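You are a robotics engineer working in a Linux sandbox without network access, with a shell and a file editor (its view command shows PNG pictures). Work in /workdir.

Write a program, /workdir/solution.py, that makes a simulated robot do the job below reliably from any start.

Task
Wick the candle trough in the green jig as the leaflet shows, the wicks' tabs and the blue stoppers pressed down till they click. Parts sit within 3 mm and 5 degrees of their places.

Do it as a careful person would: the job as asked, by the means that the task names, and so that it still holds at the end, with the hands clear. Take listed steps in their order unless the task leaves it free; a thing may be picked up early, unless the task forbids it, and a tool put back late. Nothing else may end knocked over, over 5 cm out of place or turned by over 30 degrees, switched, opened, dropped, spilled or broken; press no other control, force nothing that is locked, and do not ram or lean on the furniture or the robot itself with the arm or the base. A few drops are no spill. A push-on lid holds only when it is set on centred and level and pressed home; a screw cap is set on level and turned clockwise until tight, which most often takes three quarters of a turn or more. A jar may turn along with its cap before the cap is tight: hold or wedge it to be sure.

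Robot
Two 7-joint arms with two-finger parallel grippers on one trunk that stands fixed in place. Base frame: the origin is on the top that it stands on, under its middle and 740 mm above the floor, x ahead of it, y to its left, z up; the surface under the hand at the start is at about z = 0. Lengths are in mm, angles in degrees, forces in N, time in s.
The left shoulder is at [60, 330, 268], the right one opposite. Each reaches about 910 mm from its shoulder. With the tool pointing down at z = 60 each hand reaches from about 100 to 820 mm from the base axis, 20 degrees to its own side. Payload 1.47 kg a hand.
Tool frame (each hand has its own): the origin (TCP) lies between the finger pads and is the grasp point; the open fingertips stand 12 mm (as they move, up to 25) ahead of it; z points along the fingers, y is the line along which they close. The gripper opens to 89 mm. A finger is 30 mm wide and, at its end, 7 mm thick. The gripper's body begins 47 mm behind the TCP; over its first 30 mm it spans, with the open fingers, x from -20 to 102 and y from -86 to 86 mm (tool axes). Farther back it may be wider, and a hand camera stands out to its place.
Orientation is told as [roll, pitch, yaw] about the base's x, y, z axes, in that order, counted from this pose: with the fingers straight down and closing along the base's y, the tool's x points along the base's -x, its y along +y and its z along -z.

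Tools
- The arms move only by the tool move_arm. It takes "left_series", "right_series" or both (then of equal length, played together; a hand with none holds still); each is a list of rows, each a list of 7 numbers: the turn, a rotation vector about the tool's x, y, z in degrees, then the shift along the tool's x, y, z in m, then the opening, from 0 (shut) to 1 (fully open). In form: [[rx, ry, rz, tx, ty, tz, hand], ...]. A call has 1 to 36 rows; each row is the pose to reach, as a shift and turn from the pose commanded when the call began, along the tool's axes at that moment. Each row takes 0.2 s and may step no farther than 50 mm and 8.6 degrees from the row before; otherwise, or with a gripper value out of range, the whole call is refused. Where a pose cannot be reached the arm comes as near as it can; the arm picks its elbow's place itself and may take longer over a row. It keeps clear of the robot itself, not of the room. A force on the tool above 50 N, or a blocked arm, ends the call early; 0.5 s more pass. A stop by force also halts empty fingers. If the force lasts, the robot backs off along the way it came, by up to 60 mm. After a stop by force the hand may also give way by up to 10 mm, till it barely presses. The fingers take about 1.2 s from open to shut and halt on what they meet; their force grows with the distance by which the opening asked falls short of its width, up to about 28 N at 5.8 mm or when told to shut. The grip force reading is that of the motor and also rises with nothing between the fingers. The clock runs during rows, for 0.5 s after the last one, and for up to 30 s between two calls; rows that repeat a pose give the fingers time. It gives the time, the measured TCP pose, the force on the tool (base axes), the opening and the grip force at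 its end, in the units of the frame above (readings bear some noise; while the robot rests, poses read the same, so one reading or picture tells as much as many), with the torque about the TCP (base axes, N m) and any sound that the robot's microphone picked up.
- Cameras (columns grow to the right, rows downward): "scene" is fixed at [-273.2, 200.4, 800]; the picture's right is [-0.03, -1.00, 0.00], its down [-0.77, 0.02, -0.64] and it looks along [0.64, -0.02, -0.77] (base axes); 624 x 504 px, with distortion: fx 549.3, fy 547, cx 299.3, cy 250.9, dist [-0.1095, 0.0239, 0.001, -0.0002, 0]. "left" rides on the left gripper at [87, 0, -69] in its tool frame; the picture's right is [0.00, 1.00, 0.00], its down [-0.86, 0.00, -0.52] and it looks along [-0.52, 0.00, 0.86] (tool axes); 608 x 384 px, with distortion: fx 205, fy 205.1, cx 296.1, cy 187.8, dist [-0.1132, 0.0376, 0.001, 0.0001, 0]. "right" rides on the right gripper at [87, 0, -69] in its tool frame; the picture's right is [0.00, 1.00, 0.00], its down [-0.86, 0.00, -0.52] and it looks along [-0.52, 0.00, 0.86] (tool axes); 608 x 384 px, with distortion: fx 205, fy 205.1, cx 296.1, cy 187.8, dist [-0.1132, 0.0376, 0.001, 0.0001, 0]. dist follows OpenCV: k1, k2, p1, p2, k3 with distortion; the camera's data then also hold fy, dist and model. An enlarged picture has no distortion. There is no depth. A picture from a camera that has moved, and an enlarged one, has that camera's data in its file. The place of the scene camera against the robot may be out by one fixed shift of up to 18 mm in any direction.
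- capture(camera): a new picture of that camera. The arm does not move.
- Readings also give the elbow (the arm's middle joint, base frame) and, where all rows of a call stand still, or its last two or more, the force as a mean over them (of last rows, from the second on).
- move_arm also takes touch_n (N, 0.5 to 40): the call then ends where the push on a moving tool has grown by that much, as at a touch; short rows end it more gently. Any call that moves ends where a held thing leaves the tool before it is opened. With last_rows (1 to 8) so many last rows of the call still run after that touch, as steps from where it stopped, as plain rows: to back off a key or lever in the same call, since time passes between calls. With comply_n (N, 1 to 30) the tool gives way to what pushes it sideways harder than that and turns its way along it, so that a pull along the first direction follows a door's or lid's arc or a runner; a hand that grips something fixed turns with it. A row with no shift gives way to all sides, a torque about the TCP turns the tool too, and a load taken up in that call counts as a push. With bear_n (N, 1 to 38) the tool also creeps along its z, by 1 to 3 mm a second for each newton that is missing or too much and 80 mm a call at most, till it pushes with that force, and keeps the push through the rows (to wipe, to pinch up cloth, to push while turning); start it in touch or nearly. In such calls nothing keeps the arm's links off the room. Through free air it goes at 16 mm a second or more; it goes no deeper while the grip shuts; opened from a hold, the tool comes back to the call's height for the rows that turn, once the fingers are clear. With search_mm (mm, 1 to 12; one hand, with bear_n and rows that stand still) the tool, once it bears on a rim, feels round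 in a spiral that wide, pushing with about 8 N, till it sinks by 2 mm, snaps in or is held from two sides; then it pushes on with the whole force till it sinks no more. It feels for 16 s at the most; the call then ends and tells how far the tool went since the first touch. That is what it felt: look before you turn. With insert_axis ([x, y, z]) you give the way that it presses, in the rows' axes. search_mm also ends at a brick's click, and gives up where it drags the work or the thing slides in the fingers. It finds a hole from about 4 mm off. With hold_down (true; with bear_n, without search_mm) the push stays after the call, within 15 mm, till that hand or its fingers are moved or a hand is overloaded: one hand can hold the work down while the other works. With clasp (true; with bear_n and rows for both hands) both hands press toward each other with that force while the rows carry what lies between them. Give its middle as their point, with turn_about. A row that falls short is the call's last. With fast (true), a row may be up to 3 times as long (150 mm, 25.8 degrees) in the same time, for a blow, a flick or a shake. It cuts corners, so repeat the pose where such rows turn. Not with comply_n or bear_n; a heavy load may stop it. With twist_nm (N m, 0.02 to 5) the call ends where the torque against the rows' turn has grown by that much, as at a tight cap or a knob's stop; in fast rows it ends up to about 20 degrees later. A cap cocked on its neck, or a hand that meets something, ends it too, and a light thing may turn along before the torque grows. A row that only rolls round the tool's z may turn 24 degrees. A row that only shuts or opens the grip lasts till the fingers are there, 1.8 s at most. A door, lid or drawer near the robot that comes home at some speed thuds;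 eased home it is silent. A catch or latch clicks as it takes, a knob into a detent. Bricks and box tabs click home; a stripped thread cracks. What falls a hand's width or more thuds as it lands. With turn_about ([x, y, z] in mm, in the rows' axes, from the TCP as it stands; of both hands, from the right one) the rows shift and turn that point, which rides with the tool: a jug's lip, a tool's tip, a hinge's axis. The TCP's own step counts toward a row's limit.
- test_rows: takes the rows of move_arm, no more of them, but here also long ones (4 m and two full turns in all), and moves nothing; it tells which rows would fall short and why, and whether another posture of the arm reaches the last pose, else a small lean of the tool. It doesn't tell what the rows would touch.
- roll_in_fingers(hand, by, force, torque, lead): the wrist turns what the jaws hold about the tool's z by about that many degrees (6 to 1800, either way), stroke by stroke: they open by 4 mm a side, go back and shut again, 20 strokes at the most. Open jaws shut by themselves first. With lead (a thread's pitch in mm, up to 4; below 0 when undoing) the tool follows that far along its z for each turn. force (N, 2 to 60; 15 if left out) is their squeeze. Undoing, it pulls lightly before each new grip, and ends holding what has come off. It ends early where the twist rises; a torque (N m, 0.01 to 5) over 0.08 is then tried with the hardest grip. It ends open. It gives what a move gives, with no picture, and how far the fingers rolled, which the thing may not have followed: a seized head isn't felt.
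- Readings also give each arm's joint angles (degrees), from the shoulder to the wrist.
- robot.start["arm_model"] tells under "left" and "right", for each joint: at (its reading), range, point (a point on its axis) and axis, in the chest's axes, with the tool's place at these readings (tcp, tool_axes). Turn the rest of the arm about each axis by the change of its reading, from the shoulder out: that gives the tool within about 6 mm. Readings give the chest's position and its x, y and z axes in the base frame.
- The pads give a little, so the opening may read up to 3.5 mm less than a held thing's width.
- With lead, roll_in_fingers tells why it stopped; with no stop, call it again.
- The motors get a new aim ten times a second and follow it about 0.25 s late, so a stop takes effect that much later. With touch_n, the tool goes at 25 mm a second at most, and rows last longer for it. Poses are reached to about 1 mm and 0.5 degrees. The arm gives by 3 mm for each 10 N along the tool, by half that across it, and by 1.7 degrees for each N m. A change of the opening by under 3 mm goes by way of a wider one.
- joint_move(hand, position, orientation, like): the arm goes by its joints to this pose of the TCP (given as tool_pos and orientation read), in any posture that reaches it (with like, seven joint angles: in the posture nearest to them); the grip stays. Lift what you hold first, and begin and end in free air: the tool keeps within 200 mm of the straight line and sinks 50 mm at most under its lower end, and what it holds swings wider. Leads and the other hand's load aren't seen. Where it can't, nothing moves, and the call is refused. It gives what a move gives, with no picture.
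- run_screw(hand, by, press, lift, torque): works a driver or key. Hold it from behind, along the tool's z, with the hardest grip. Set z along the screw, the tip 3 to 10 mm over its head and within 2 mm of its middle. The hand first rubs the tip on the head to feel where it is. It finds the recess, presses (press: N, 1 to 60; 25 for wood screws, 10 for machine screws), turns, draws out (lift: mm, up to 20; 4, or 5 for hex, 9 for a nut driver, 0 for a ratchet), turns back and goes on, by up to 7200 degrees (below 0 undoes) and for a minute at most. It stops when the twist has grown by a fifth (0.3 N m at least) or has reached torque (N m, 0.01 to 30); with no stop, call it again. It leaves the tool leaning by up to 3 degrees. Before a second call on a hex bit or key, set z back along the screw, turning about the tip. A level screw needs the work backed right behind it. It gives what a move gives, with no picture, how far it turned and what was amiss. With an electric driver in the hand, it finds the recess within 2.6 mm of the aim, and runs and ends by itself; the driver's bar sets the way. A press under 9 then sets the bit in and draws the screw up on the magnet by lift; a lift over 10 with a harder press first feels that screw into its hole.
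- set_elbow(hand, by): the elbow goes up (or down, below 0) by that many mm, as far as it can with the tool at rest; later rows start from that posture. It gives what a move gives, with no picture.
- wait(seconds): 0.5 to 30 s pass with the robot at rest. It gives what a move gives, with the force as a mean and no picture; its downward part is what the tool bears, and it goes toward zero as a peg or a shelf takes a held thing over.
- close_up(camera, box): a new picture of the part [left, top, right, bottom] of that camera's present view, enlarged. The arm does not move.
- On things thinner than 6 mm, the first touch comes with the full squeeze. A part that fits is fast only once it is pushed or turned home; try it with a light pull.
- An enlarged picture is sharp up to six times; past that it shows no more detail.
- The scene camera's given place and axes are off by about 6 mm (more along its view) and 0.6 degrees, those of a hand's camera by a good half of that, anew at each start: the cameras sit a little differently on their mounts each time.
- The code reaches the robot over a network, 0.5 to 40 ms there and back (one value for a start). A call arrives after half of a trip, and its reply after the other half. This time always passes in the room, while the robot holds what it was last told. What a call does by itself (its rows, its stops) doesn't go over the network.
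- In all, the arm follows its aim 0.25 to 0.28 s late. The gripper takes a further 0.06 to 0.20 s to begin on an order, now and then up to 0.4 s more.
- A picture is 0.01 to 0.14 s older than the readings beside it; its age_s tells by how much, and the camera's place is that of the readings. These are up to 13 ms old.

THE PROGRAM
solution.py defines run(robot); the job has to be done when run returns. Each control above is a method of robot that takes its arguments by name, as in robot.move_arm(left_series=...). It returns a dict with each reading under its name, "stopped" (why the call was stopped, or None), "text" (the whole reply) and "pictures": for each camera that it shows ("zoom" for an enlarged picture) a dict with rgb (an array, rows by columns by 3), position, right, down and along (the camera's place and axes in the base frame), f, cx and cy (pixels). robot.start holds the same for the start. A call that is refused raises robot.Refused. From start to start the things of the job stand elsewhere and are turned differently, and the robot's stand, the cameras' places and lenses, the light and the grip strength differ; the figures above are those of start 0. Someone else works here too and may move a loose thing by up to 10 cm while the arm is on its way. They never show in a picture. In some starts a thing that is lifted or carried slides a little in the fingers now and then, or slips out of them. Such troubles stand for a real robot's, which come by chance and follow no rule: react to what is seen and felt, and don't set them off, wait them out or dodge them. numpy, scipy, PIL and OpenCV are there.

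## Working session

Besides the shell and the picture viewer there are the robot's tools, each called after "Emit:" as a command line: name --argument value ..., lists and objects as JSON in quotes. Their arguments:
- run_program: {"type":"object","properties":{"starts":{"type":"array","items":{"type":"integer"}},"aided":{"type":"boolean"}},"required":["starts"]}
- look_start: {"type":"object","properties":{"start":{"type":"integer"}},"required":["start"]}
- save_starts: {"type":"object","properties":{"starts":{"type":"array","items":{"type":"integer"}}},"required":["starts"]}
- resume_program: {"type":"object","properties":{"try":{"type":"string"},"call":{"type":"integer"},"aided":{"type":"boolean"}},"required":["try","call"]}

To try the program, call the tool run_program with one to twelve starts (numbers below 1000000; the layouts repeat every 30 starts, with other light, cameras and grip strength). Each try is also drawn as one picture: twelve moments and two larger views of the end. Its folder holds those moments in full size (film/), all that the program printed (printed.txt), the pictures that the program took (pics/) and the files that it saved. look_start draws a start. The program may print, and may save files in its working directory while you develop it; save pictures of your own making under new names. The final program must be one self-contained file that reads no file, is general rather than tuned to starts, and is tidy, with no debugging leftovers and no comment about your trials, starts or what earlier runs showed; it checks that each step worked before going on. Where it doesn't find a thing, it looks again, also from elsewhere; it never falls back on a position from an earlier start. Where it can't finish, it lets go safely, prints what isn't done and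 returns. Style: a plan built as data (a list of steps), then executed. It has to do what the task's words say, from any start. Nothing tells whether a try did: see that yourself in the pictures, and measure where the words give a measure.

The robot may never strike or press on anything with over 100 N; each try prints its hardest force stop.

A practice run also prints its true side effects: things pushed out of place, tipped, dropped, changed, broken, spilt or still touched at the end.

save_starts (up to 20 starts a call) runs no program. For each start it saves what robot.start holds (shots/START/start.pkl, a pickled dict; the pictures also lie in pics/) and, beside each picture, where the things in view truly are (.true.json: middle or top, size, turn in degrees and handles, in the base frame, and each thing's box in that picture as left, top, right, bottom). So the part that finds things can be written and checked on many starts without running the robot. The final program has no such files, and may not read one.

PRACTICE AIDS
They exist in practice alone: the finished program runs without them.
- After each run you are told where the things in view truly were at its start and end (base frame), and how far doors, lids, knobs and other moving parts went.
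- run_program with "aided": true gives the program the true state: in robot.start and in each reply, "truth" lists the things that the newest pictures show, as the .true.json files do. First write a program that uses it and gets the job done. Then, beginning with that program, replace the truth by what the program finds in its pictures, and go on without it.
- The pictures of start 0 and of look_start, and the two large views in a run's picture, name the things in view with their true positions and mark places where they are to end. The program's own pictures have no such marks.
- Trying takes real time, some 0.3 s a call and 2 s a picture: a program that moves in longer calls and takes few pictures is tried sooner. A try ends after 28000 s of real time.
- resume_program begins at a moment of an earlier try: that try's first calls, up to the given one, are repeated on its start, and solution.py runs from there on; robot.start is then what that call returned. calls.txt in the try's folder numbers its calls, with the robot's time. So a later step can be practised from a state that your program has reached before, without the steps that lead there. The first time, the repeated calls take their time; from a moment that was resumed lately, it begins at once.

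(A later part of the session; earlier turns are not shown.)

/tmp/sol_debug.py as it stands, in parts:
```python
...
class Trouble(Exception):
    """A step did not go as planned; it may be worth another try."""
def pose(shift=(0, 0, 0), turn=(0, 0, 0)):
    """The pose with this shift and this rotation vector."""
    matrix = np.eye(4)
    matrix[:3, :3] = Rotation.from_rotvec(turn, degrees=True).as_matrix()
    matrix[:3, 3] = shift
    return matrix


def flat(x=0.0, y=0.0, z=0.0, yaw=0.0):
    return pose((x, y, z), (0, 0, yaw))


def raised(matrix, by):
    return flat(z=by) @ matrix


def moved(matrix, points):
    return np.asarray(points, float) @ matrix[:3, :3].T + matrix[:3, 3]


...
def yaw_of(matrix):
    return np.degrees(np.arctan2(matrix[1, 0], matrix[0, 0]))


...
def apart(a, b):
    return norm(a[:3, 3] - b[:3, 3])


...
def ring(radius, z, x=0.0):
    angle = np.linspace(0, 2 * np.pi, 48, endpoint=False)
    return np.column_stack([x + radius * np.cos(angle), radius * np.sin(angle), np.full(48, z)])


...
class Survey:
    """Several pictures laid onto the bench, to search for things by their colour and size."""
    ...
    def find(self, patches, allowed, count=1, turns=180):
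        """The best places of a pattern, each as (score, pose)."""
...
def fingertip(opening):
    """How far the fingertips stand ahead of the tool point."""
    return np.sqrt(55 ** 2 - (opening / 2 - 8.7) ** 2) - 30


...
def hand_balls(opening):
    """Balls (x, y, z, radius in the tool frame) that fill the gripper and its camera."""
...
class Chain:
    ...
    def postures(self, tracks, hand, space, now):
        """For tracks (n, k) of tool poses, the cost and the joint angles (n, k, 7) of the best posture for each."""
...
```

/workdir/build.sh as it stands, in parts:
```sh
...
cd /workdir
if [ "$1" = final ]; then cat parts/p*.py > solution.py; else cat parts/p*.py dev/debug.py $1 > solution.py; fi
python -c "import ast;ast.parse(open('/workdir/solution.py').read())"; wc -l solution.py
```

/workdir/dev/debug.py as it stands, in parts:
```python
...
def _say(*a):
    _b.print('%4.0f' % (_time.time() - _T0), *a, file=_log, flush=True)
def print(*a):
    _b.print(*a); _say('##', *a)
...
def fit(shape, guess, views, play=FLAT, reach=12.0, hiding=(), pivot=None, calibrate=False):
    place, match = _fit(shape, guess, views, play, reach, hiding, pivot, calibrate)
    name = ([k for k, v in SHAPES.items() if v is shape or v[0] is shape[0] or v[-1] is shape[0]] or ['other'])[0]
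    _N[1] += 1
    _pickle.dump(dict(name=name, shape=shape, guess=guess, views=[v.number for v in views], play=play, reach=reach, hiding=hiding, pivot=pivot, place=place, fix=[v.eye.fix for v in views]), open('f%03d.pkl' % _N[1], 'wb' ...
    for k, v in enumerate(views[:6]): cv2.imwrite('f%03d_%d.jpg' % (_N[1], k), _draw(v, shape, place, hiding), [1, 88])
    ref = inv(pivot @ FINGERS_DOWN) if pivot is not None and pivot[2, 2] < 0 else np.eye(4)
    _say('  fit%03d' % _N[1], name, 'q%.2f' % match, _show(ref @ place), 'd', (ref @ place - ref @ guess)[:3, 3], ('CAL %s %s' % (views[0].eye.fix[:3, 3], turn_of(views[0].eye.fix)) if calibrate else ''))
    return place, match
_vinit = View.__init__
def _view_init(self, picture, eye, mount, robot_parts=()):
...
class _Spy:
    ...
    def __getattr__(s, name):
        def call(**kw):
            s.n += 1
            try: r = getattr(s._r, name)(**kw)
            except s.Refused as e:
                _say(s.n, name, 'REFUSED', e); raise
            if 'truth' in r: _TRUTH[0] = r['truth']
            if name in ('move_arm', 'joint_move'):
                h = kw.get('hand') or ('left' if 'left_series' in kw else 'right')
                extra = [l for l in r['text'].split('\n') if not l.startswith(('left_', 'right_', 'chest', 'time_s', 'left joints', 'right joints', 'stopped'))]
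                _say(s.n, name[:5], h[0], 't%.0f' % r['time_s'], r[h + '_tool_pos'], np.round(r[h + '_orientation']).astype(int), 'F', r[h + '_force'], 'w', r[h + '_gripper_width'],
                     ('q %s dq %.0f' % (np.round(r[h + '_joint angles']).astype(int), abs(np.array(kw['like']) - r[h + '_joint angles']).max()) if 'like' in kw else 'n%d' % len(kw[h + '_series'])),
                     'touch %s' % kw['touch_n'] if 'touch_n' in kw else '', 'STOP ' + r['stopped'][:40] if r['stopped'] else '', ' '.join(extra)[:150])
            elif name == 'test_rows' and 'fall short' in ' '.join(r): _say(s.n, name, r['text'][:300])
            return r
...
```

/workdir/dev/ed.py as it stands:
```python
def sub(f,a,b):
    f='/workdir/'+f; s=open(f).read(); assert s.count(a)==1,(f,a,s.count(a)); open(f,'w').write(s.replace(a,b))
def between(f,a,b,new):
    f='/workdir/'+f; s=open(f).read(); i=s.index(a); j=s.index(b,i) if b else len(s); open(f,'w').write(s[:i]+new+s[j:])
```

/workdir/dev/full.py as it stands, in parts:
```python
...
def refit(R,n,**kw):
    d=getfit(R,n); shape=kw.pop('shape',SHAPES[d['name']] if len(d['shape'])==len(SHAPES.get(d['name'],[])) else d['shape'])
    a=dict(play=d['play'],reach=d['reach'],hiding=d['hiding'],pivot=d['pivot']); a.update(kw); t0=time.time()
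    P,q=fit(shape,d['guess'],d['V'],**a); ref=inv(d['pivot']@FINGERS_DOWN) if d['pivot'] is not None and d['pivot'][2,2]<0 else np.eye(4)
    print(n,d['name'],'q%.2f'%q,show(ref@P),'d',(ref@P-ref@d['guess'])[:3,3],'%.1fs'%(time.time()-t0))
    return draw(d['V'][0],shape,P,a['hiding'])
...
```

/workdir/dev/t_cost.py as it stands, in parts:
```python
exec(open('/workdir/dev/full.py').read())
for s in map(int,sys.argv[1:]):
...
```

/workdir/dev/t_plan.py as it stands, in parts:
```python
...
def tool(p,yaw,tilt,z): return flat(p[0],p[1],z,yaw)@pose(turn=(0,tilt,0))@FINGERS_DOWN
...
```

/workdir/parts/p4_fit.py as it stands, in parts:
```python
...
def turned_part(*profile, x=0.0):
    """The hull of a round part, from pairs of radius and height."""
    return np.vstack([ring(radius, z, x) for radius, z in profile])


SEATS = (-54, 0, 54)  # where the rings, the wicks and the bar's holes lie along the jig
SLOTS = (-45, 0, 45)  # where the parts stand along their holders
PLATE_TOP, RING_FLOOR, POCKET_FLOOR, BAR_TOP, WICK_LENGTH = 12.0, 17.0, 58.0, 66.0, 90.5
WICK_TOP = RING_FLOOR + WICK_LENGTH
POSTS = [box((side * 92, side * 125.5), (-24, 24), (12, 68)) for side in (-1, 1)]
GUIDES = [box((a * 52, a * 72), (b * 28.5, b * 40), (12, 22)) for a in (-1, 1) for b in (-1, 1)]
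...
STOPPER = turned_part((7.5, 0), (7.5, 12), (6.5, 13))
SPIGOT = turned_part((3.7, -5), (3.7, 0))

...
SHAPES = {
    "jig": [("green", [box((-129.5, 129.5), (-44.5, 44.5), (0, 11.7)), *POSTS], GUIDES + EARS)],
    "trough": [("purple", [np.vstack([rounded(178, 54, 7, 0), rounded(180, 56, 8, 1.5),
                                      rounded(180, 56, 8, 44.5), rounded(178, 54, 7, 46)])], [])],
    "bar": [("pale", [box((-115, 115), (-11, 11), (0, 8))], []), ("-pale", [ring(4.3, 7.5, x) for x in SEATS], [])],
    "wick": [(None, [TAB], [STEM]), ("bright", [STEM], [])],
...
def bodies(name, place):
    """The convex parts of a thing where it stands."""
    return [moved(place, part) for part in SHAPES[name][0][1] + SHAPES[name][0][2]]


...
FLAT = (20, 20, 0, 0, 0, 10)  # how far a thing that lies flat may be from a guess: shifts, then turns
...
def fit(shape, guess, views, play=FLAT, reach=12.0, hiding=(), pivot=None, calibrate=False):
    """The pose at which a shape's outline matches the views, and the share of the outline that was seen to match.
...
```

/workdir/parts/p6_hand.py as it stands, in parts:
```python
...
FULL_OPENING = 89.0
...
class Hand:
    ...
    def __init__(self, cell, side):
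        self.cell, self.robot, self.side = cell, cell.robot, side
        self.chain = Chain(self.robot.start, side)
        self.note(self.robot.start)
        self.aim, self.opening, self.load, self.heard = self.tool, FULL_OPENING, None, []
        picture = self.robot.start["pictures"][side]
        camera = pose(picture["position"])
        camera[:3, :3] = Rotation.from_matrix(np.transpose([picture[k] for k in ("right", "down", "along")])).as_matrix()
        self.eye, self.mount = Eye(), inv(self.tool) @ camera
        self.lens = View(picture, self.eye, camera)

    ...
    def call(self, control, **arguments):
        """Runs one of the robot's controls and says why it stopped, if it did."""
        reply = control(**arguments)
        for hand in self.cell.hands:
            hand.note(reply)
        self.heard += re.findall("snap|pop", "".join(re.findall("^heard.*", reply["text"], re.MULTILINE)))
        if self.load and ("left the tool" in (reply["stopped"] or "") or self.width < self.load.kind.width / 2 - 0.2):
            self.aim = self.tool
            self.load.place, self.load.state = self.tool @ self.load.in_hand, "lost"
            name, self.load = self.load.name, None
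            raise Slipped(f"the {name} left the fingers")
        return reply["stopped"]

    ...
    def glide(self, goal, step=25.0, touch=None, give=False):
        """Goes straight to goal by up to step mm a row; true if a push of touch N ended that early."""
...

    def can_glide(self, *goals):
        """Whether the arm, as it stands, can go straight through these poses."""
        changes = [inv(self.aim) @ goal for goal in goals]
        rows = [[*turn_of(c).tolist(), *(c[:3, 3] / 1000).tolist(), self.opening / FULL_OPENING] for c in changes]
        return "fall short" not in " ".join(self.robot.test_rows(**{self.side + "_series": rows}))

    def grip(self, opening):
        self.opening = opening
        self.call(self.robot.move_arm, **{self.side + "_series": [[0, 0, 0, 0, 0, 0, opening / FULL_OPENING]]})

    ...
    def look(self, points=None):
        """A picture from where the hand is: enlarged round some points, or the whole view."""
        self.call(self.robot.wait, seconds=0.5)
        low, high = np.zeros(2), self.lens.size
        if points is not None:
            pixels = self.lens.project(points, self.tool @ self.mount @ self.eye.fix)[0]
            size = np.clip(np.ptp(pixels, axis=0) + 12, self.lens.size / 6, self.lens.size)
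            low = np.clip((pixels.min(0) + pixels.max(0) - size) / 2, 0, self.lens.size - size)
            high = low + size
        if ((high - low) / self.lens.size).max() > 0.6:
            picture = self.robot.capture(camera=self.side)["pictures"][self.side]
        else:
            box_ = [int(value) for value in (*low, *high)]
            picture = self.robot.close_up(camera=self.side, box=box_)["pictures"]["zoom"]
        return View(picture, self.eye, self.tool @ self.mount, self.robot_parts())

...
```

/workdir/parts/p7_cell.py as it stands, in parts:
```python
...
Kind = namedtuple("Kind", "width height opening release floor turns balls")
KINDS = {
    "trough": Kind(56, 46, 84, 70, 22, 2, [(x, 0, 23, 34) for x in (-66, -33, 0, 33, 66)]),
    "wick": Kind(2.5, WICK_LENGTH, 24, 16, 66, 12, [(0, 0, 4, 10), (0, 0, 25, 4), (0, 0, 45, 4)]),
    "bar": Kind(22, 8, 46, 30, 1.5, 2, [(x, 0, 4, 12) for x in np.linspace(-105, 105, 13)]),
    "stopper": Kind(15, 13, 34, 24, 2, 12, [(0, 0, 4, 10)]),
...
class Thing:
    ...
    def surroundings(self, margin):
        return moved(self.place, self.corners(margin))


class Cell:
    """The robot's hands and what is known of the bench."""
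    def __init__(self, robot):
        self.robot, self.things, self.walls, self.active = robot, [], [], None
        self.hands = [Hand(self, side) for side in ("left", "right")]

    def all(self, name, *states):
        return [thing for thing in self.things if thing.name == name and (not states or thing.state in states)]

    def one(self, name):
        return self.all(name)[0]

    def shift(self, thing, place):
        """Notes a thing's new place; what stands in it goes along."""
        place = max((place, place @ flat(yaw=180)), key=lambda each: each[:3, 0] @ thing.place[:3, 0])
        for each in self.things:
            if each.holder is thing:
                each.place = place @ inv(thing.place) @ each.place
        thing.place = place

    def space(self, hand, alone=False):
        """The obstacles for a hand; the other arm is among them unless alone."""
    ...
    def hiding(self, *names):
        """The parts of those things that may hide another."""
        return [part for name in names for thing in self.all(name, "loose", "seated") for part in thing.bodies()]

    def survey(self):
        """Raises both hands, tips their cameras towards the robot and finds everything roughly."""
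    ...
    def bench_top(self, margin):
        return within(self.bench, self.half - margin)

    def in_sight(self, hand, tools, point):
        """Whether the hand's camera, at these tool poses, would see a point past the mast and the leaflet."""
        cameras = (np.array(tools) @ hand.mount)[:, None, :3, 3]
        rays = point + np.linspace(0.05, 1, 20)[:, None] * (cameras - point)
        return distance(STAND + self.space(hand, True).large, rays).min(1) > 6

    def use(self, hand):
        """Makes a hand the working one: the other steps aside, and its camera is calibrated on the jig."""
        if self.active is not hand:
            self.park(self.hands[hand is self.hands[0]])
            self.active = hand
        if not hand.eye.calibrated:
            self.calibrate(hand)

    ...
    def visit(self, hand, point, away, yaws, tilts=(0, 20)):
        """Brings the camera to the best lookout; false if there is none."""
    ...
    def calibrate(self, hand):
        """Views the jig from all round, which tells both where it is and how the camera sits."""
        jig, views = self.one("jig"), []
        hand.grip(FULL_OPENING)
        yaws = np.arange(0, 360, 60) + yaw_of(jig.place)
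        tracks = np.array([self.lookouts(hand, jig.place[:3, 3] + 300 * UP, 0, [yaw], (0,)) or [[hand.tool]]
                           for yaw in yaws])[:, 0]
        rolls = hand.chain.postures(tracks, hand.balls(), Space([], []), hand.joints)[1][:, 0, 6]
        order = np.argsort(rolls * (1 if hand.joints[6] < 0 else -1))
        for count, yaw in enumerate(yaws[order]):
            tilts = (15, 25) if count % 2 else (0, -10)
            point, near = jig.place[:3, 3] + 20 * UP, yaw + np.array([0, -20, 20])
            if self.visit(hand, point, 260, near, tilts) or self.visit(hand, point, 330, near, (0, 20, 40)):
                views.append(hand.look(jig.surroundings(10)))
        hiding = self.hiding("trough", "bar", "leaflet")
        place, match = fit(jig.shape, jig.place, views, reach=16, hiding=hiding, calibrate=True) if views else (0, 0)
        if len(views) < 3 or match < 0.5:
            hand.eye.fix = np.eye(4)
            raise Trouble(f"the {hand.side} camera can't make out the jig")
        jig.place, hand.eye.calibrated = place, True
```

```bash
cd /workdir; python - <<'E'
exec(open('/workdir/dev/ed.py').read())
sub('parts/p4_fit.py','SEATS = (-54, 0, 54)','SEATS = (-55, 0, 55)')
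sub('parts/p4_fit.py','58.0, 66.0, 90.5','58.0, 66.0, 90.0')
sub('parts/p4_fit.py','SPIGOT = turned_part((3.7, -5), (3.7, 0))','SPIGOT = turned_part((3.2, -5), (3.8, 0))')
sub('parts/p7_cell.py','Kind(56, 46, 84, 70, 22, 2','Kind(56, 46, 84, 70, 14, 2')
sub('parts/p7_cell.py','Kind(22, 8, 46, 30, 1.5, 2','Kind(22, 8, 46, 30, -4, 2')
sub('parts/p7_cell.py','self.robot, self.things, self.walls, self.active = robot, [], [], None','self.robot, self.things, self.walls, self.sounds, self.active = robot, [], [], [], None')
sub('parts/p7_cell.py','''            tilts = (15, 25) if count % 2 else (0, -10)
            point, near = jig.place[:3, 3] + 20 * UP, yaw + np.array([0, -20, 20])
            if self.visit(hand, point, 260, near, tilts) or self.visit(hand, point, 330, near, (0, 20, 40)):''',
'''            away, tilts = (280, (15, 25)) if count % 2 else (205, (0, -10))
            point, near = jig.place[:3, 3] + 20 * UP, yaw + np.array([0, -20, 20])
            if self.visit(hand, point, away, near, tilts) or self.visit(hand, point, away + 60, near, (0, 20, 40)):''')
sub('parts/p6_hand.py','self.aim, self.opening, self.load, self.heard = self.tool, FULL_OPENING, None, []','self.aim, self.opening, self.load = self.tool, FULL_OPENING, None')
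sub('parts/p6_hand.py','self.heard += re','self.cell.sounds += re')
sub('parts/p6_hand.py','seconds=0.5','seconds=1.0')
sub('parts/p6_hand.py','''    def can_glide(''','''    def settle(self, goal):
        """Nudges the hand till it reads as right over goal, since the joints stick and slip by a millimetre."""
        for count in range(8):
            error = (goal - self.tool)[:2, 3]
            if norm(error) < 0.35:
                return
            lead = np.clip((self.aim - goal)[:2, 3] + 0.6 * error, -1, 1)
            self.glide(flat(*lead, 0.3 * (count % 2)) @ goal, 2, give=True)

    def rise(self, height, step=25.0):
        """Goes straight up to that height, unless it is there already."""
        if height > self.aim[2, 3]:
            self.glide(raised(self.aim, height - self.aim[2, 3]), step)

    def can_glide(''')
E
cat > parts/p8_skills.py <<'E'


# ---------------------------------------------------------------- taking a part

TILTS = (0, -15, 15, -30, 30)
LIFT = 115.0  # a part is taken from this far above
CLEAR = 128.0  # the height of a part's foot at which it passes over the wicks
STEADY = (2, 0.7, 0.15, 0.2, 0.3, 0.2)  # how well a held part's pose is known: along the pads, across them, up
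SLIDING = (0.6, 0.7, 6, 0.3, 3, 0.3)  # and how it may sink and swing between the pads


def grasp(thing, yaw, tilt):
    """The tool's pose on a part, in the part's frame; a tilted finger takes it nearer to its lower corner."""
    side = 1 if tilt >= 0 else -1
    corner = flat(side * 15 * (1 - min(abs(tilt), 45) / 45) ** 1.5, 0, max(thing.kind.floor, 2 - thing.place[2, 3]))
    tips = flat(side * 15, 0, -fingertip(thing.kind.width))
    return flat(yaw=yaw) @ corner @ pose(turn=(0, tilt, 0)) @ FINGERS_DOWN @ tips


def spins(kind):
    return np.linspace(0, 360, kind.turns, endpoint=False)


def track(tool, height, end=0.0):
    return [raised(tool, height), raised(tool, height / 2), raised(tool, end)]


def set_tracks(thing, seat, in_hand):
    """The tool's tracks down to each of the ways in which a part can sit in its seat."""
    return [track(seat @ flat(yaw=yaw) @ inv(in_hand), CLEAR - seat[2, 3], 7) for yaw in spins(thing.kind)]


def pick_tracks(cell, hand, thing, tilt):
    """The tool's tracks down to a part, and an added cost for those from which the camera would not see it."""
    tracks = [track(thing.place @ grasp(thing, yaw, tilt), LIFT) for yaw in spins(thing.kind)]
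    return tracks, np.where(cell.in_sight(hand, [poses[0] for poses in tracks], thing.place[:3, 3] + 8 * UP), 0, 60)


def choose(cell, thing, seat, barred):
    """The hand and the tilt that suit both taking a part and seating it."""
    kind, best = thing.kind, (np.inf, None, None)
    for tilt, hand in itertools.product(TILTS, cell.hands):
        cost = 1.2 * abs(tilt) + 12 * (hand is not cell.active) + 12 * (not hand.eye.calibrated)
        cost += barred.get((hand.side, tilt), 0)
        if cost < best[0]:
            space, (tracks, extra) = cell.space(hand, alone=True), pick_tracks(cell, hand, thing, tilt)
            cost += (hand.chain.postures(np.array(tracks), hand_balls(kind.opening), space, None)[0] + extra).min()
        if cost < best[0]:
            tracks = set_tracks(thing, seat, inv(grasp(thing, 0, tilt)))
            cost += hand.chain.postures(np.array(tracks), hand_balls(kind.release), space, None)[0].min()
        if cost < best[0]:
            best = cost, hand, tilt
    if best[1] is None:
        raise Trouble(f"no hand can take the {thing.name} and seat it")
    return best[1:]


def measure(cell, thing, views, reach):
    """Updates the place of a loose part, and of its holder, from views; false if it is not there."""
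    holder = thing.holder
    if holder:
        place, match = fit(holder.shape, holder.place, views, reach=reach, hiding=cell.hiding(thing.name))
        if match < 0.5:
            return False
        cell.shift(holder, place)
    play, reach = ((1, 1, 0, 0, 0, 0), 2.5) if holder else (FLAT, reach)
    place, match = fit(thing.shape, thing.place, views, play, reach)
    if match > 0.45 and not (holder and thing.name == "wick"):
        thing.place = place
    return match > 0.45


def confirm(cell, hand, thing, reach):
    """Looks whether a loose part still is within reach (mm) of where it was."""
    view = hand.look(np.vstack([each.surroundings(reach) for each in (thing, thing.holder) if each]))
    before = thing.place
    if not measure(cell, thing, [view], reach) or apart(before, thing.place) > 1.5 * reach:
        thing.state = "lost"
        raise Trouble(f"the {thing.name} is not where it was")


def search(cell, hand, thing):
    """Looks for a lost part from more and more sides."""
    last, views = thing.place[:3, 3] * (1, 1, 0), []
    target = thing.holder or thing
    for count, turn in enumerate((0, 120, 240, 60)):
        yaws = yaw_of(hand.aim @ FINGERS_DOWN) + turn + np.array([0, -30, 30])
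        if cell.visit(hand, last, 300 + 20 * count, yaws):
            views.append(hand.look())
            near = cell.bench_top(0) & (norm(GRID - last[:2], axis=2) < 160 + 100 * count)
            pattern = PATTERNS[target.name.split()[-1]]
            for _, place in Survey(views, cell.hiding("leaflet")).find(pattern, near, 2):
                thing.state = "loose"
                cell.shift(target, raised(place, target.place[2, 3]))
                if measure(cell, thing, views, 12):
                    return
                thing.state = "lost"
    raise Trouble(f"the {thing.name} is nowhere to be seen")


def pick(cell, hand, thing, tilt):
    """Takes a loose part, looking at it all the way down, and lifts it."""
    kind = thing.kind
    hand.grip(kind.opening)
    tracks, extra = pick_tracks(cell, hand, thing, tilt)
    hold = inv(thing.place) @ tracks[hand.reach(tracks, extra)][-1]
    confirm(cell, hand, thing, 16)
    hand.glide(raised(thing.place @ hold, kind.height - kind.floor + 12))
    confirm(cell, hand, thing, 4)
    if hand.glide(thing.place @ hold, touch=5):
        raise Trouble(f"the fingers met something on the way to the {thing.name}")
    confirm(cell, hand, thing, 3)
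    hand.grip(0)
    if abs(hand.width - kind.width + 0.5) > 1.2 + kind.width / 10:
        raise Trouble(f"the fingers did not close on the {thing.name}")
    thing.in_hand = inv(hand.tool) @ thing.place
    thing.in_hand[1, 3] = 0
    hand.load, thing.state, thing.holder = thing, "held", None
    hand.glide(raised(hand.aim, 100))


def check_hold(hand):
    """Looks how the part lies in the fingers now; returns the picture."""
    thing = hand.load
    thing.place = hand.tool @ thing.in_hand
    view = hand.look(np.vstack([thing.surroundings(8), thing.place[:3, 3] - 30 * UP]))
    expected = hand.tool @ thing.in_hand
    pads = flat(*moved(hand.tool, (0, 0, 18)), yaw_of(hand.tool))
    place, match = fit(thing.shape, expected, [view], STEADY, 3, pivot=pads)
    if match < 0.75 or abs((inv(pads) @ (place - expected))[0, 3]) > 1.1:
        slid, better = fit(thing.shape, expected, [view], SLIDING, 10, pivot=pads)
        place, match = (slid, better) if better > match - 0.05 else (place, match)
    thing.place = place if match > 0.45 else expected
    thing.in_hand = inv(hand.tool) @ thing.place
    return view


# ---------------------------------------------------------------- seating a part

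NUDGES = ((0, 0), (0, 0), (1.2, 0), (-1.2, 0), (0, 1), (0, -1))  # along the tool's x and y


def approach(hand, goal, height, step=25.0):
    """Sinks to that height over goal and settles there; false if something is in the way."""
    if hand.glide(raised(goal, height), step, touch=8):
        return False
    hand.settle(raised(goal, height))
    return True


def press(hand, goal, force):
    """Pushes towards goal and past it, bit by bit, till something clicks or takes that force; true if it clicked."""
    sounds, felt = hand.cell.sounds, hand.force[2]
    before = len(sounds)
    for height in np.arange(hand.aim[2, 3] - goal[2, 3] - 1.5, -12, -1.5):
        hand.glide(raised(goal, height), 1, give=True)
        if "snap" in sounds[before:] or hand.force[2] - felt > force:
            break
    return "snap" in sounds[before:]


def press_on(cell, hand, point, opening):
    """Comes straight down on a point with the fingertips; returns whether it clicked and how high they stopped."""
    hand.grip(opening)
    ways = list(itertools.product(yaw_of(hand.aim @ FINGERS_DOWN) + np.arange(0, 360, 30), TILTS))
    goals = [flat(*point, yaw) @ pose(turn=(0, tilt, 0)) @ FINGERS_DOWN @ flat(z=-fingertip(opening))
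             for yaw, tilt in ways]
    hover = CLEAR + 12 - point[2]
    goal = goals[hand.reach([track(goal, hover, 14) for goal in goals], [1.2 * abs(tilt) for _, tilt in ways])]
    before = len(cell.sounds)
    hand.glide(raised(goal, 8), 2, touch=4)
    clicked = "snap" in cell.sounds[before:] or press(hand, goal, 14)
    height = hand.tool[2, 3] - goal[2, 3]
    hand.rise(goal[2, 3] + hover, 2)
    return clicked, height


def let_go(hand):
    thing, hand.load = hand.load, None
    thing.place, thing.state = hand.tool @ thing.in_hand, "seated"
    hand.grip(thing.kind.release)


def set_down(hand, goal, gates):
    """Lowers the held part through each gate till it bears, centres it and lets it go; false if it is blocked."""
    step = 25
    for gate in gates:
        if not approach(hand, goal, gate + 2, step):
            return False
        step = 2
    hand.glide(raised(goal, -6), 1, touch=8)
    gap = hand.tool[2, 3] - goal[2, 3]
    if gap > 4.5:
        return False
    hand.glide(raised(goal, gap + 1), give=True)
    hand.settle(raised(goal, gap + 1))
    let_go(hand)
    return True


def snap_in(hand, goal, gates):
    """Presses the held wick's tab into its ring and lets it go; false if it does not click."""
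    before = len(hand.cell.sounds)
    if approach(hand, goal, gates[0] + 2):
        press(hand, goal, 10)
    if "snap" in hand.cell.sounds[before:]:
        let_go(hand)
    return hand.load is None


def thread_on(hand, goal, gates):
    """Brings the wick's tip just into the held stopper and lets that slide down: a firm hand would lever the tab out."""
    if not approach(hand, goal, gates[0] + 1, 4):
        return False
    for _ in range(6):
        if hand.tool[2, 3] - goal[2, 3] > gates[0] - 1.2:
            hand.glide(raised(hand.aim, -0.8))
    let_go(hand)
    return True


def seat_part(cell, hand, step, seat):
    """Carries the held part over its seat and puts it in; a stopper is lined up with the tip of its wick."""
    thing = hand.load
    tracks = set_tracks(thing, seat, thing.in_hand)
    seat = seat @ flat(yaw=spins(thing.kind)[hand.reach(tracks, balls=hand_balls(thing.kind.release))])
    hover = hand.aim[2, 3]
    for nudge in NUDGES:
        view, target = check_hold(hand), seat
        if thing.name == "stopper":
            rise = WICK_TOP - BAR_TOP
            tip, match = fit(SHAPES["tip"], raised(seat, rise), [view], (2, 2, 0, 0, 0, 0), 2.5, thing.bodies())
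            target = raised(tip, -rise) if match > 0.45 else seat
        goal = target @ inv(thing.in_hand)
        goal = flat(*moved(flat(yaw=yaw_of(goal)), (*nudge, 0))) @ goal
        done = step.insert(hand, goal, [gate - seat[2, 3] for gate in step.gates])
        hand.rise(hover, 2 if thing.name == "bar" else 25)
        if done:
            thing.place = target
            return
    raise Trouble(f"the {thing.name} does not go in")


def press_stopper(cell, hand, thing):
    """Presses a stopper home, with a finger on each side of its wick."""
    clicked, height = press_on(cell, hand, thing.place[:3, 3] + 13 * UP, 9)
    if not clicked:
        raise Trouble("the stopper did not click")


def mend_wicks(cell, hand, near):
    """Presses the wicks in again, the nearest first, if a tab was heard to pop out of its ring."""
    for wick in sorted(cell.all("wick", "seated"), key=lambda wick: apart(wick.place, near)):
        if "pop" in cell.sounds and press_on(cell, hand, wick.place[:3, 3] + WICK_LENGTH * UP, 0)[0]:
            cell.sounds.remove("pop")
    if "pop" in cell.sounds:
        raise Trouble("a wick's tab is out of its ring")


def inspect(cell, hand):
    jig, views = cell.one("jig"), []
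    for turn in (45, 135):
        if cell.visit(hand, jig.place[:3, 3] + 60 * UP, 230, yaw_of(jig.place) + turn + np.array([0, 180, 20, 200, -20, 160])):
            views.append(hand.look(moved(jig.place, box((-130, 130), (-45, 45), (0, 110)))))
    seen, match = fit(jig.shape, jig.place, views, reach=3, hiding=cell.hiding("bar", "trough"))
    trough = cell.one("trough")
    place, match = fit(trough.shape, trough.place, views, reach=4, hiding=[moved(jig.place, p) for p in POSTS + GUIDES] + cell.hiding("bar"))
    trough.place = jig.place @ inv(seen) @ place
    out = ["trough %s" % (inv(seen) @ place)[:2, 3]]
    for bar in cell.all("bar", "seated"):
        place, match = fit(bar.shape, bar.place, views, (3, 3, 3, 1, 1, 1), 4, cell.hiding("stopper"))
        out.append("bar %s" % (inv(seen) @ place)[:3, 3])
    for wick in cell.all("wick", "seated"):
        place, match = fit(SHAPES["tip"], raised(wick.place, WICK_LENGTH), views, (2, 2, 2, 0, 0, 0), 2.5)
        _say("## tip", (inv(seen) @ place)[:3, 3])
    for thing in cell.all("stopper", "seated"):
        place, match = fit(thing.shape[:1], thing.place, views, (3, 3, 3, 0, 0, 0), 4)
        _say("## stopper", (inv(seen) @ place)[:3, 3])
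    print(*out)


Step = namedtuple("Step", "part base x z gates insert")
PLAN = [
    Step("trough", "jig", 0, PLATE_TOP, (68, 22), set_down),
    *(Step("wick", "trough", x, RING_FLOOR - PLATE_TOP, (21.5,), snap_in) for x in SEATS),
    Step("bar", "jig", 0, POCKET_FLOOR, (WICK_TOP, 68), set_down),
    *(Step("stopper", "trough", x, BAR_TOP - PLATE_TOP, (WICK_TOP + 5,), thread_on) for x in SEATS),
]


def run(robot):
    cell = Cell(robot)
    cell.survey()
    for step in PLAN:
        thing = cell.all(step.part, "loose")[0]
        for attempt in range(4):
            try:
                seat = cell.one(step.base).place @ flat(step.x, 0, step.z)
                if thing.state == "lost":
                    search(cell, hand, thing)
                if thing.state == "loose":
                    hand, tilt = choose(cell, thing, seat, {})
                    _say("## STEP", step.part, hand.side, tilt)
                    cell.use(hand)
                    pick(cell, hand, thing, tilt)
                if thing.state == "held":
                    seat_part(cell, hand, step, cell.one(step.base).place @ flat(step.x, 0, step.z))
                if thing.name == "stopper":
                    press_stopper(cell, hand, thing)
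                mend_wicks(cell, hand, seat)
                break
            except Trouble as trouble:
                print("TROUBLE", step.part, step.x, trouble)
                if isinstance(trouble, Slipped):
                    hand.look()
                    robot.capture(camera="scene")
                    return
                hand = cell.active
                if not hand.load:
                    hand.grip(thing.kind.opening)
                hand.rise(200)
        else:
            return
        if step in (PLAN[0], PLAN[4], PLAN[7]):
            inspect(cell, hand)
E
python - <<'E'
exec(open('/workdir/dev/ed.py').read())
sub('dev/debug.py',"ref = inv(pivot @ FINGERS_DOWN) if pivot is not None and pivot[2, 2] < 0 else np.eye(4)","ref = inv(pivot) if pivot is not None else np.eye(4)")
sub('dev/debug.py',"            if name in ('move_arm', 'joint_move'):","            if 'pop' in r['text']: print('POP at call', s.n)\n            if name in ('move_arm', 'joint_move'):")
sub('dev/debug.py',"    return place, match\n_vinit","    if play is SLIDING: print('slid?', name, (ref @ place - ref @ guess)[:3, 3], 'q%.2f' % match)\n    return place, match\n_vinit")
sub('dev/full.py',"ref=inv(d['pivot']@FINGERS_DOWN) if d['pivot'] is not None and d['pivot'][2,2]<0 else np.eye(4)","ref=inv(d['pivot']) if d['pivot'] is not None else np.eye(4)")
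E
./build.sh; python -c "import ast;ast.parse(open('solution.py').read())"
```

```text
1366 solution.py
```

Emit:
run_program --starts '[3,5,4,6]' --aided true

```text
start 3: the program ran to its end; ended at 176 s after 131 calls; force stops 0; side effects: none; picture: runs/028_start3/film.png
truly, at the start (base frame, mm): candle trough middle [620.0, 303.0, 23.0], turned -112.0 degrees; centring bar middle [472.0, 490.0, 16.0], turned -144.0 degrees; trough wick middle [184.0, 15.0, 51.0], turned -136.0 degrees; wick stopper middle [163.0, 131.0, 18.0], turned -155.0 degrees; trough wick middle [152.0, -17.0, 51.0], turned -136.0 degrees; wick stopper middle [121.0, 113.0, 18.0], turned -155.0 degrees; trough wick middle [120.0, -48.0, 51.0], turned -136.0 degrees; wick stopper middle [80.0, 96.0, 18.0], turned -155.0 degrees; leaflet middle [459.0, -23.0, 133.0], turned -122.0 degrees; wick holder middle [152.0, -17.0, 7.0], turned -136.0 degrees; stopper holder middle [121.0, 113.0, 7.0], turned -157.0 degrees; bar rest middle [464.0, 500.0, 6.0], turned -144.0 degrees
truly, at the end (base frame, mm): candle trough middle [328.0, 203.0, 35.0], turned -135.0 degrees; centring bar middle [472.0, 490.0, 16.0], turned -144.0 degrees; trough wick middle [184.0, 16.0, 51.0], turned -136.0 degrees; wick stopper middle [163.0, 131.0, 18.0], turned -155.0 degrees; trough wick middle [114.0, -47.0, 15.0], turned -46.0 degrees; wick stopper middle [121.0, 113.0, 18.0], turned -155.0 degrees; trough wick middle [289.0, 164.0, 62.0], turned -105.0 degrees; wick stopper middle [80.0, 96.0, 18.0], turned -155.0 degrees; wick holder middle [151.0, -15.0, 7.0], turned -136.0 degrees; stopper holder middle [121.0, 113.0, 7.0], turned -157.0 degrees; leaflet middle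 [459.0, -23.0, 133.0], turned -122.0 degrees
trough [0.36 0.08]
TROUBLE wick 0 the wick left the fingers
real time 166

start 5: the program ran to its end; ended at 67 s after 50 calls; force stops 0; side effects: none; picture: runs/028_start5/film.png
truly, at the start (base frame, mm): candle trough middle [606.0, 388.0, 23.0], turned -150.0 degrees; centring bar middle [354.0, 448.0, 16.0], turned -136.0 degrees; trough wick middle [255.0, 25.0, 51.0], turned -124.0 degrees; wick stopper middle [148.0, 216.0, 18.0], turned -112.0 degrees; trough wick middle [231.0, -12.0, 51.0], turned -124.0 degrees; wick stopper middle [130.0, 175.0, 18.0], turned -112.0 degrees; trough wick middle [206.0, -50.0, 51.0], turned -124.0 degrees; wick stopper middle [112.0, 134.0, 18.0], turned -112.0 degrees; leaflet middle [610.0, 29.0, 133.0], turned -132.0 degrees; bar rest middle [345.0, 458.0, 6.0], turned -136.0 degrees; wick holder middle [231.0, -12.0, 7.0], turned -124.0 degrees; stopper holder middle [130.0, 175.0, 7.0], turned -114.0 degrees
truly, at the end (base frame, mm): candle trough middle [607.0, 386.0, 23.0], turned -151.0 degrees; centring bar middle [354.0, 448.0, 16.0], turned -136.0 degrees; trough wick middle [255.0, 25.0, 51.0], turned -124.0 degrees; wick stopper middle [148.0, 216.0, 18.0], turned -112.0 degrees; trough wick middle [231.0, -12.0, 51.0], turned -124.0 degrees; wick stopper middle [130.0, 175.0, 18.0], turned -112.0 degrees; trough wick middle [206.0, -50.0, 51.0], turned -124.0 degrees; wick stopper middle [112.0, 134.0, 18.0], turned -112.0 degrees; bar rest middle [345.0, 458.0, 6.0], turned -136.0 degrees; leaflet middle [610.0, 29.0, 133.0], turned -132.0 degrees
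TROUBLE trough 0 the trough left the fingers
real time 73

start 4: the program ran to its end; ended at 449 s after 329 calls; force stops 0; side effects: none; picture: runs/028_start4/film.png
truly, at the start (base frame, mm): candle trough middle [556.0, 303.0, 23.0], turned -110.0 degrees; centring bar middle [336.0, 450.0, 16.0], turned -121.0 degrees; trough wick middle [246.0, 45.0, 51.0], turned -159.0 degrees; wick stopper middle [123.0, 202.0, 18.0], turned -104.0 degrees; trough wick middle [204.0, 29.0, 51.0], turned -159.0 degrees; wick stopper middle [111.0, 159.0, 18.0], turned -104.0 degrees; trough wick middle [162.0, 13.0, 51.0], turned -159.0 degrees; wick stopper middle [99.0, 116.0, 18.0], turned -104.0 degrees; leaflet middle [520.0, -28.0, 133.0], turned -143.0 degrees; bar rest middle [325.0, 457.0, 6.0], turned -121.0 degrees; wick holder middle [204.0, 29.0, 7.0], turned -159.0 degrees
truly, at the end (base frame, mm): candle trough middle [327.0, 204.0, 35.0], turned -135.0 degrees; centring bar middle [327.0, 204.0, 62.0], turned -135.0 degrees; trough wick middle [366.0, 243.0, 62.0], turned -135.0 degrees; wick stopper middle [366.0, 243.0, 70.0], turned -123.0 degrees; trough wick middle [327.0, 204.0, 62.0], turned -135.0 degrees; wick stopper middle [327.0, 204.0, 70.0], turned -173.0 degrees; trough wick middle [288.0, 165.0, 62.0], turned -103.0 degrees; wick stopper middle [288.0, 165.0, 70.0], turned -46.0 degrees; stopper holder middle [111.0, 160.0, 7.0], turned -106.0 degrees; wick holder middle [204.0, 30.0, 7.0], turned -159.0 degrees; bar rest middle [325.0, 457.0, 6.0], turned -121.0 degrees; leaflet middle [520.0, -28.0, 133.0], turned -143.0 degrees
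trough [0.24 0.51]
slid? wick [-0.73  0.39  4.17] q0.98
trough [1.38 0.47] bar [ 0.29  0.49 58.6 ]
trough [1.04 2.02] bar [ 0.76  1.34 58.16]
real time 389

start 6: the program ran to its end; ended at 460 s after 342 calls; force stops 0; side effects: none; picture: runs/028_start6/film.png
truly, at the start (base frame, mm): candle trough middle [590.0, 341.0, 23.0], turned -115.0 degrees; centring bar middle [378.0, 487.0, 16.0], turned -103.0 degrees; trough wick middle [214.0, 41.0, 51.0], turned -114.0 degrees; wick stopper middle [151.0, 177.0, 18.0], turned -164.0 degrees; trough wick middle [195.0, -1.0, 51.0], turned -114.0 degrees; wick stopper middle [107.0, 166.0, 18.0], turned -164.0 degrees; trough wick middle [177.0, -42.0, 51.0], turned -114.0 degrees; wick stopper middle [64.0, 155.0, 18.0], turned -164.0 degrees; leaflet middle [488.0, -34.0, 133.0], turned -146.0 degrees; bar rest middle [365.0, 490.0, 6.0], turned -103.0 degrees; wick holder middle [195.0, -1.0, 7.0], turned -114.0 degrees
truly, at the end (base frame, mm): candle trough middle [326.0, 203.0, 35.0], turned -135.0 degrees; centring bar middle [327.0, 203.0, 62.0], turned -135.0 degrees; trough wick middle [365.0, 242.0, 62.0], turned -75.0 degrees; wick stopper middle [366.0, 242.0, 70.0], turned -170.0 degrees; trough wick middle [326.0, 203.0, 62.0], turned -75.0 degrees; wick stopper middle [327.0, 203.0, 70.0], turned -152.0 degrees; trough wick middle [288.0, 164.0, 62.0], turned -75.0 degrees; wick stopper middle [288.0, 164.0, 70.0], turned -157.0 degrees; stopper holder middle [107.0, 166.0, 7.0], turned -166.0 degrees; wick holder middle [195.0, -1.0, 7.0], turned -114.0 degrees; leaflet middle [488.0, -34.0, 133.0], turned -146.0 degrees; bar rest middle [365.0, 490.0,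 6.0], turned -103.0 degrees
trough [-0.06  0.52]
trough [0.49 0.79] bar [ 0.23  0.01 58.76]
POP at call 250
trough [-0.37  1.88] bar [-0.38  1.21 58.27]
real time 403
```

```bash
cd /workdir; ls; wc -l parts/*.py dev/*.py; ls runs | tail -20; cat build.sh
```

```text
build.sh
dev
mont.py
parts
pics
runs
shots
solution.py
start0
v
    73 parts/p1_geometry.py
    94 parts/p2_views.py
    90 parts/p3_search.py
   161 parts/p4_fit.py
   205 parts/p5_chain.py
   167 parts/p6_hand.py
   191 parts/p7_cell.py
   325 parts/p8_skills.py
   109 dev/base.py
    14 dev/cam.py
    18 dev/conv.py
    16 dev/data.py
    60 dev/debug.py
    10 dev/drop.py
    13 dev/e1.py
    22 dev/e2.py
    27 dev/e3.py
    16 dev/e4.py
    19 dev/e5.py
    19 dev/e6.py
    21 dev/e7.py
     4 dev/ed.py
    68 dev/full.py
    17 dev/lib.py
    20 dev/m1.py
    15 dev/m2.py
    22 dev/m3.py
    12 dev/mini.py
    19 dev/ov.py
    35 dev/perview.py
    16 dev/rect.py
    16 dev/t_cost.py
    28 dev/t_fit.py
    20 dev/t_ov.py
    33 dev/t_plan.py
    25 dev/t_search.py
    26 dev/top.py
    57 dev/woodcal.py
  2103 total
013_start5
014_start5
015_start5
016_start5
017_start5
018_start5
019_start3
019_start5
020_start3
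021_start5
022_start5
023_start5
024_start5
025_start5
026_start5
027_start5
028_start3
028_start4
028_start5
028_start6
#!/bin/bash
cd /workdir
if [ "$1" = final ]; then cat parts/p*.py > solution.py; else cat parts/p*.py dev/debug.py $1 > solution.py; fi
python -c "import ast;ast.parse(open('/workdir/solution.py').read())"; wc -l solution.py
```

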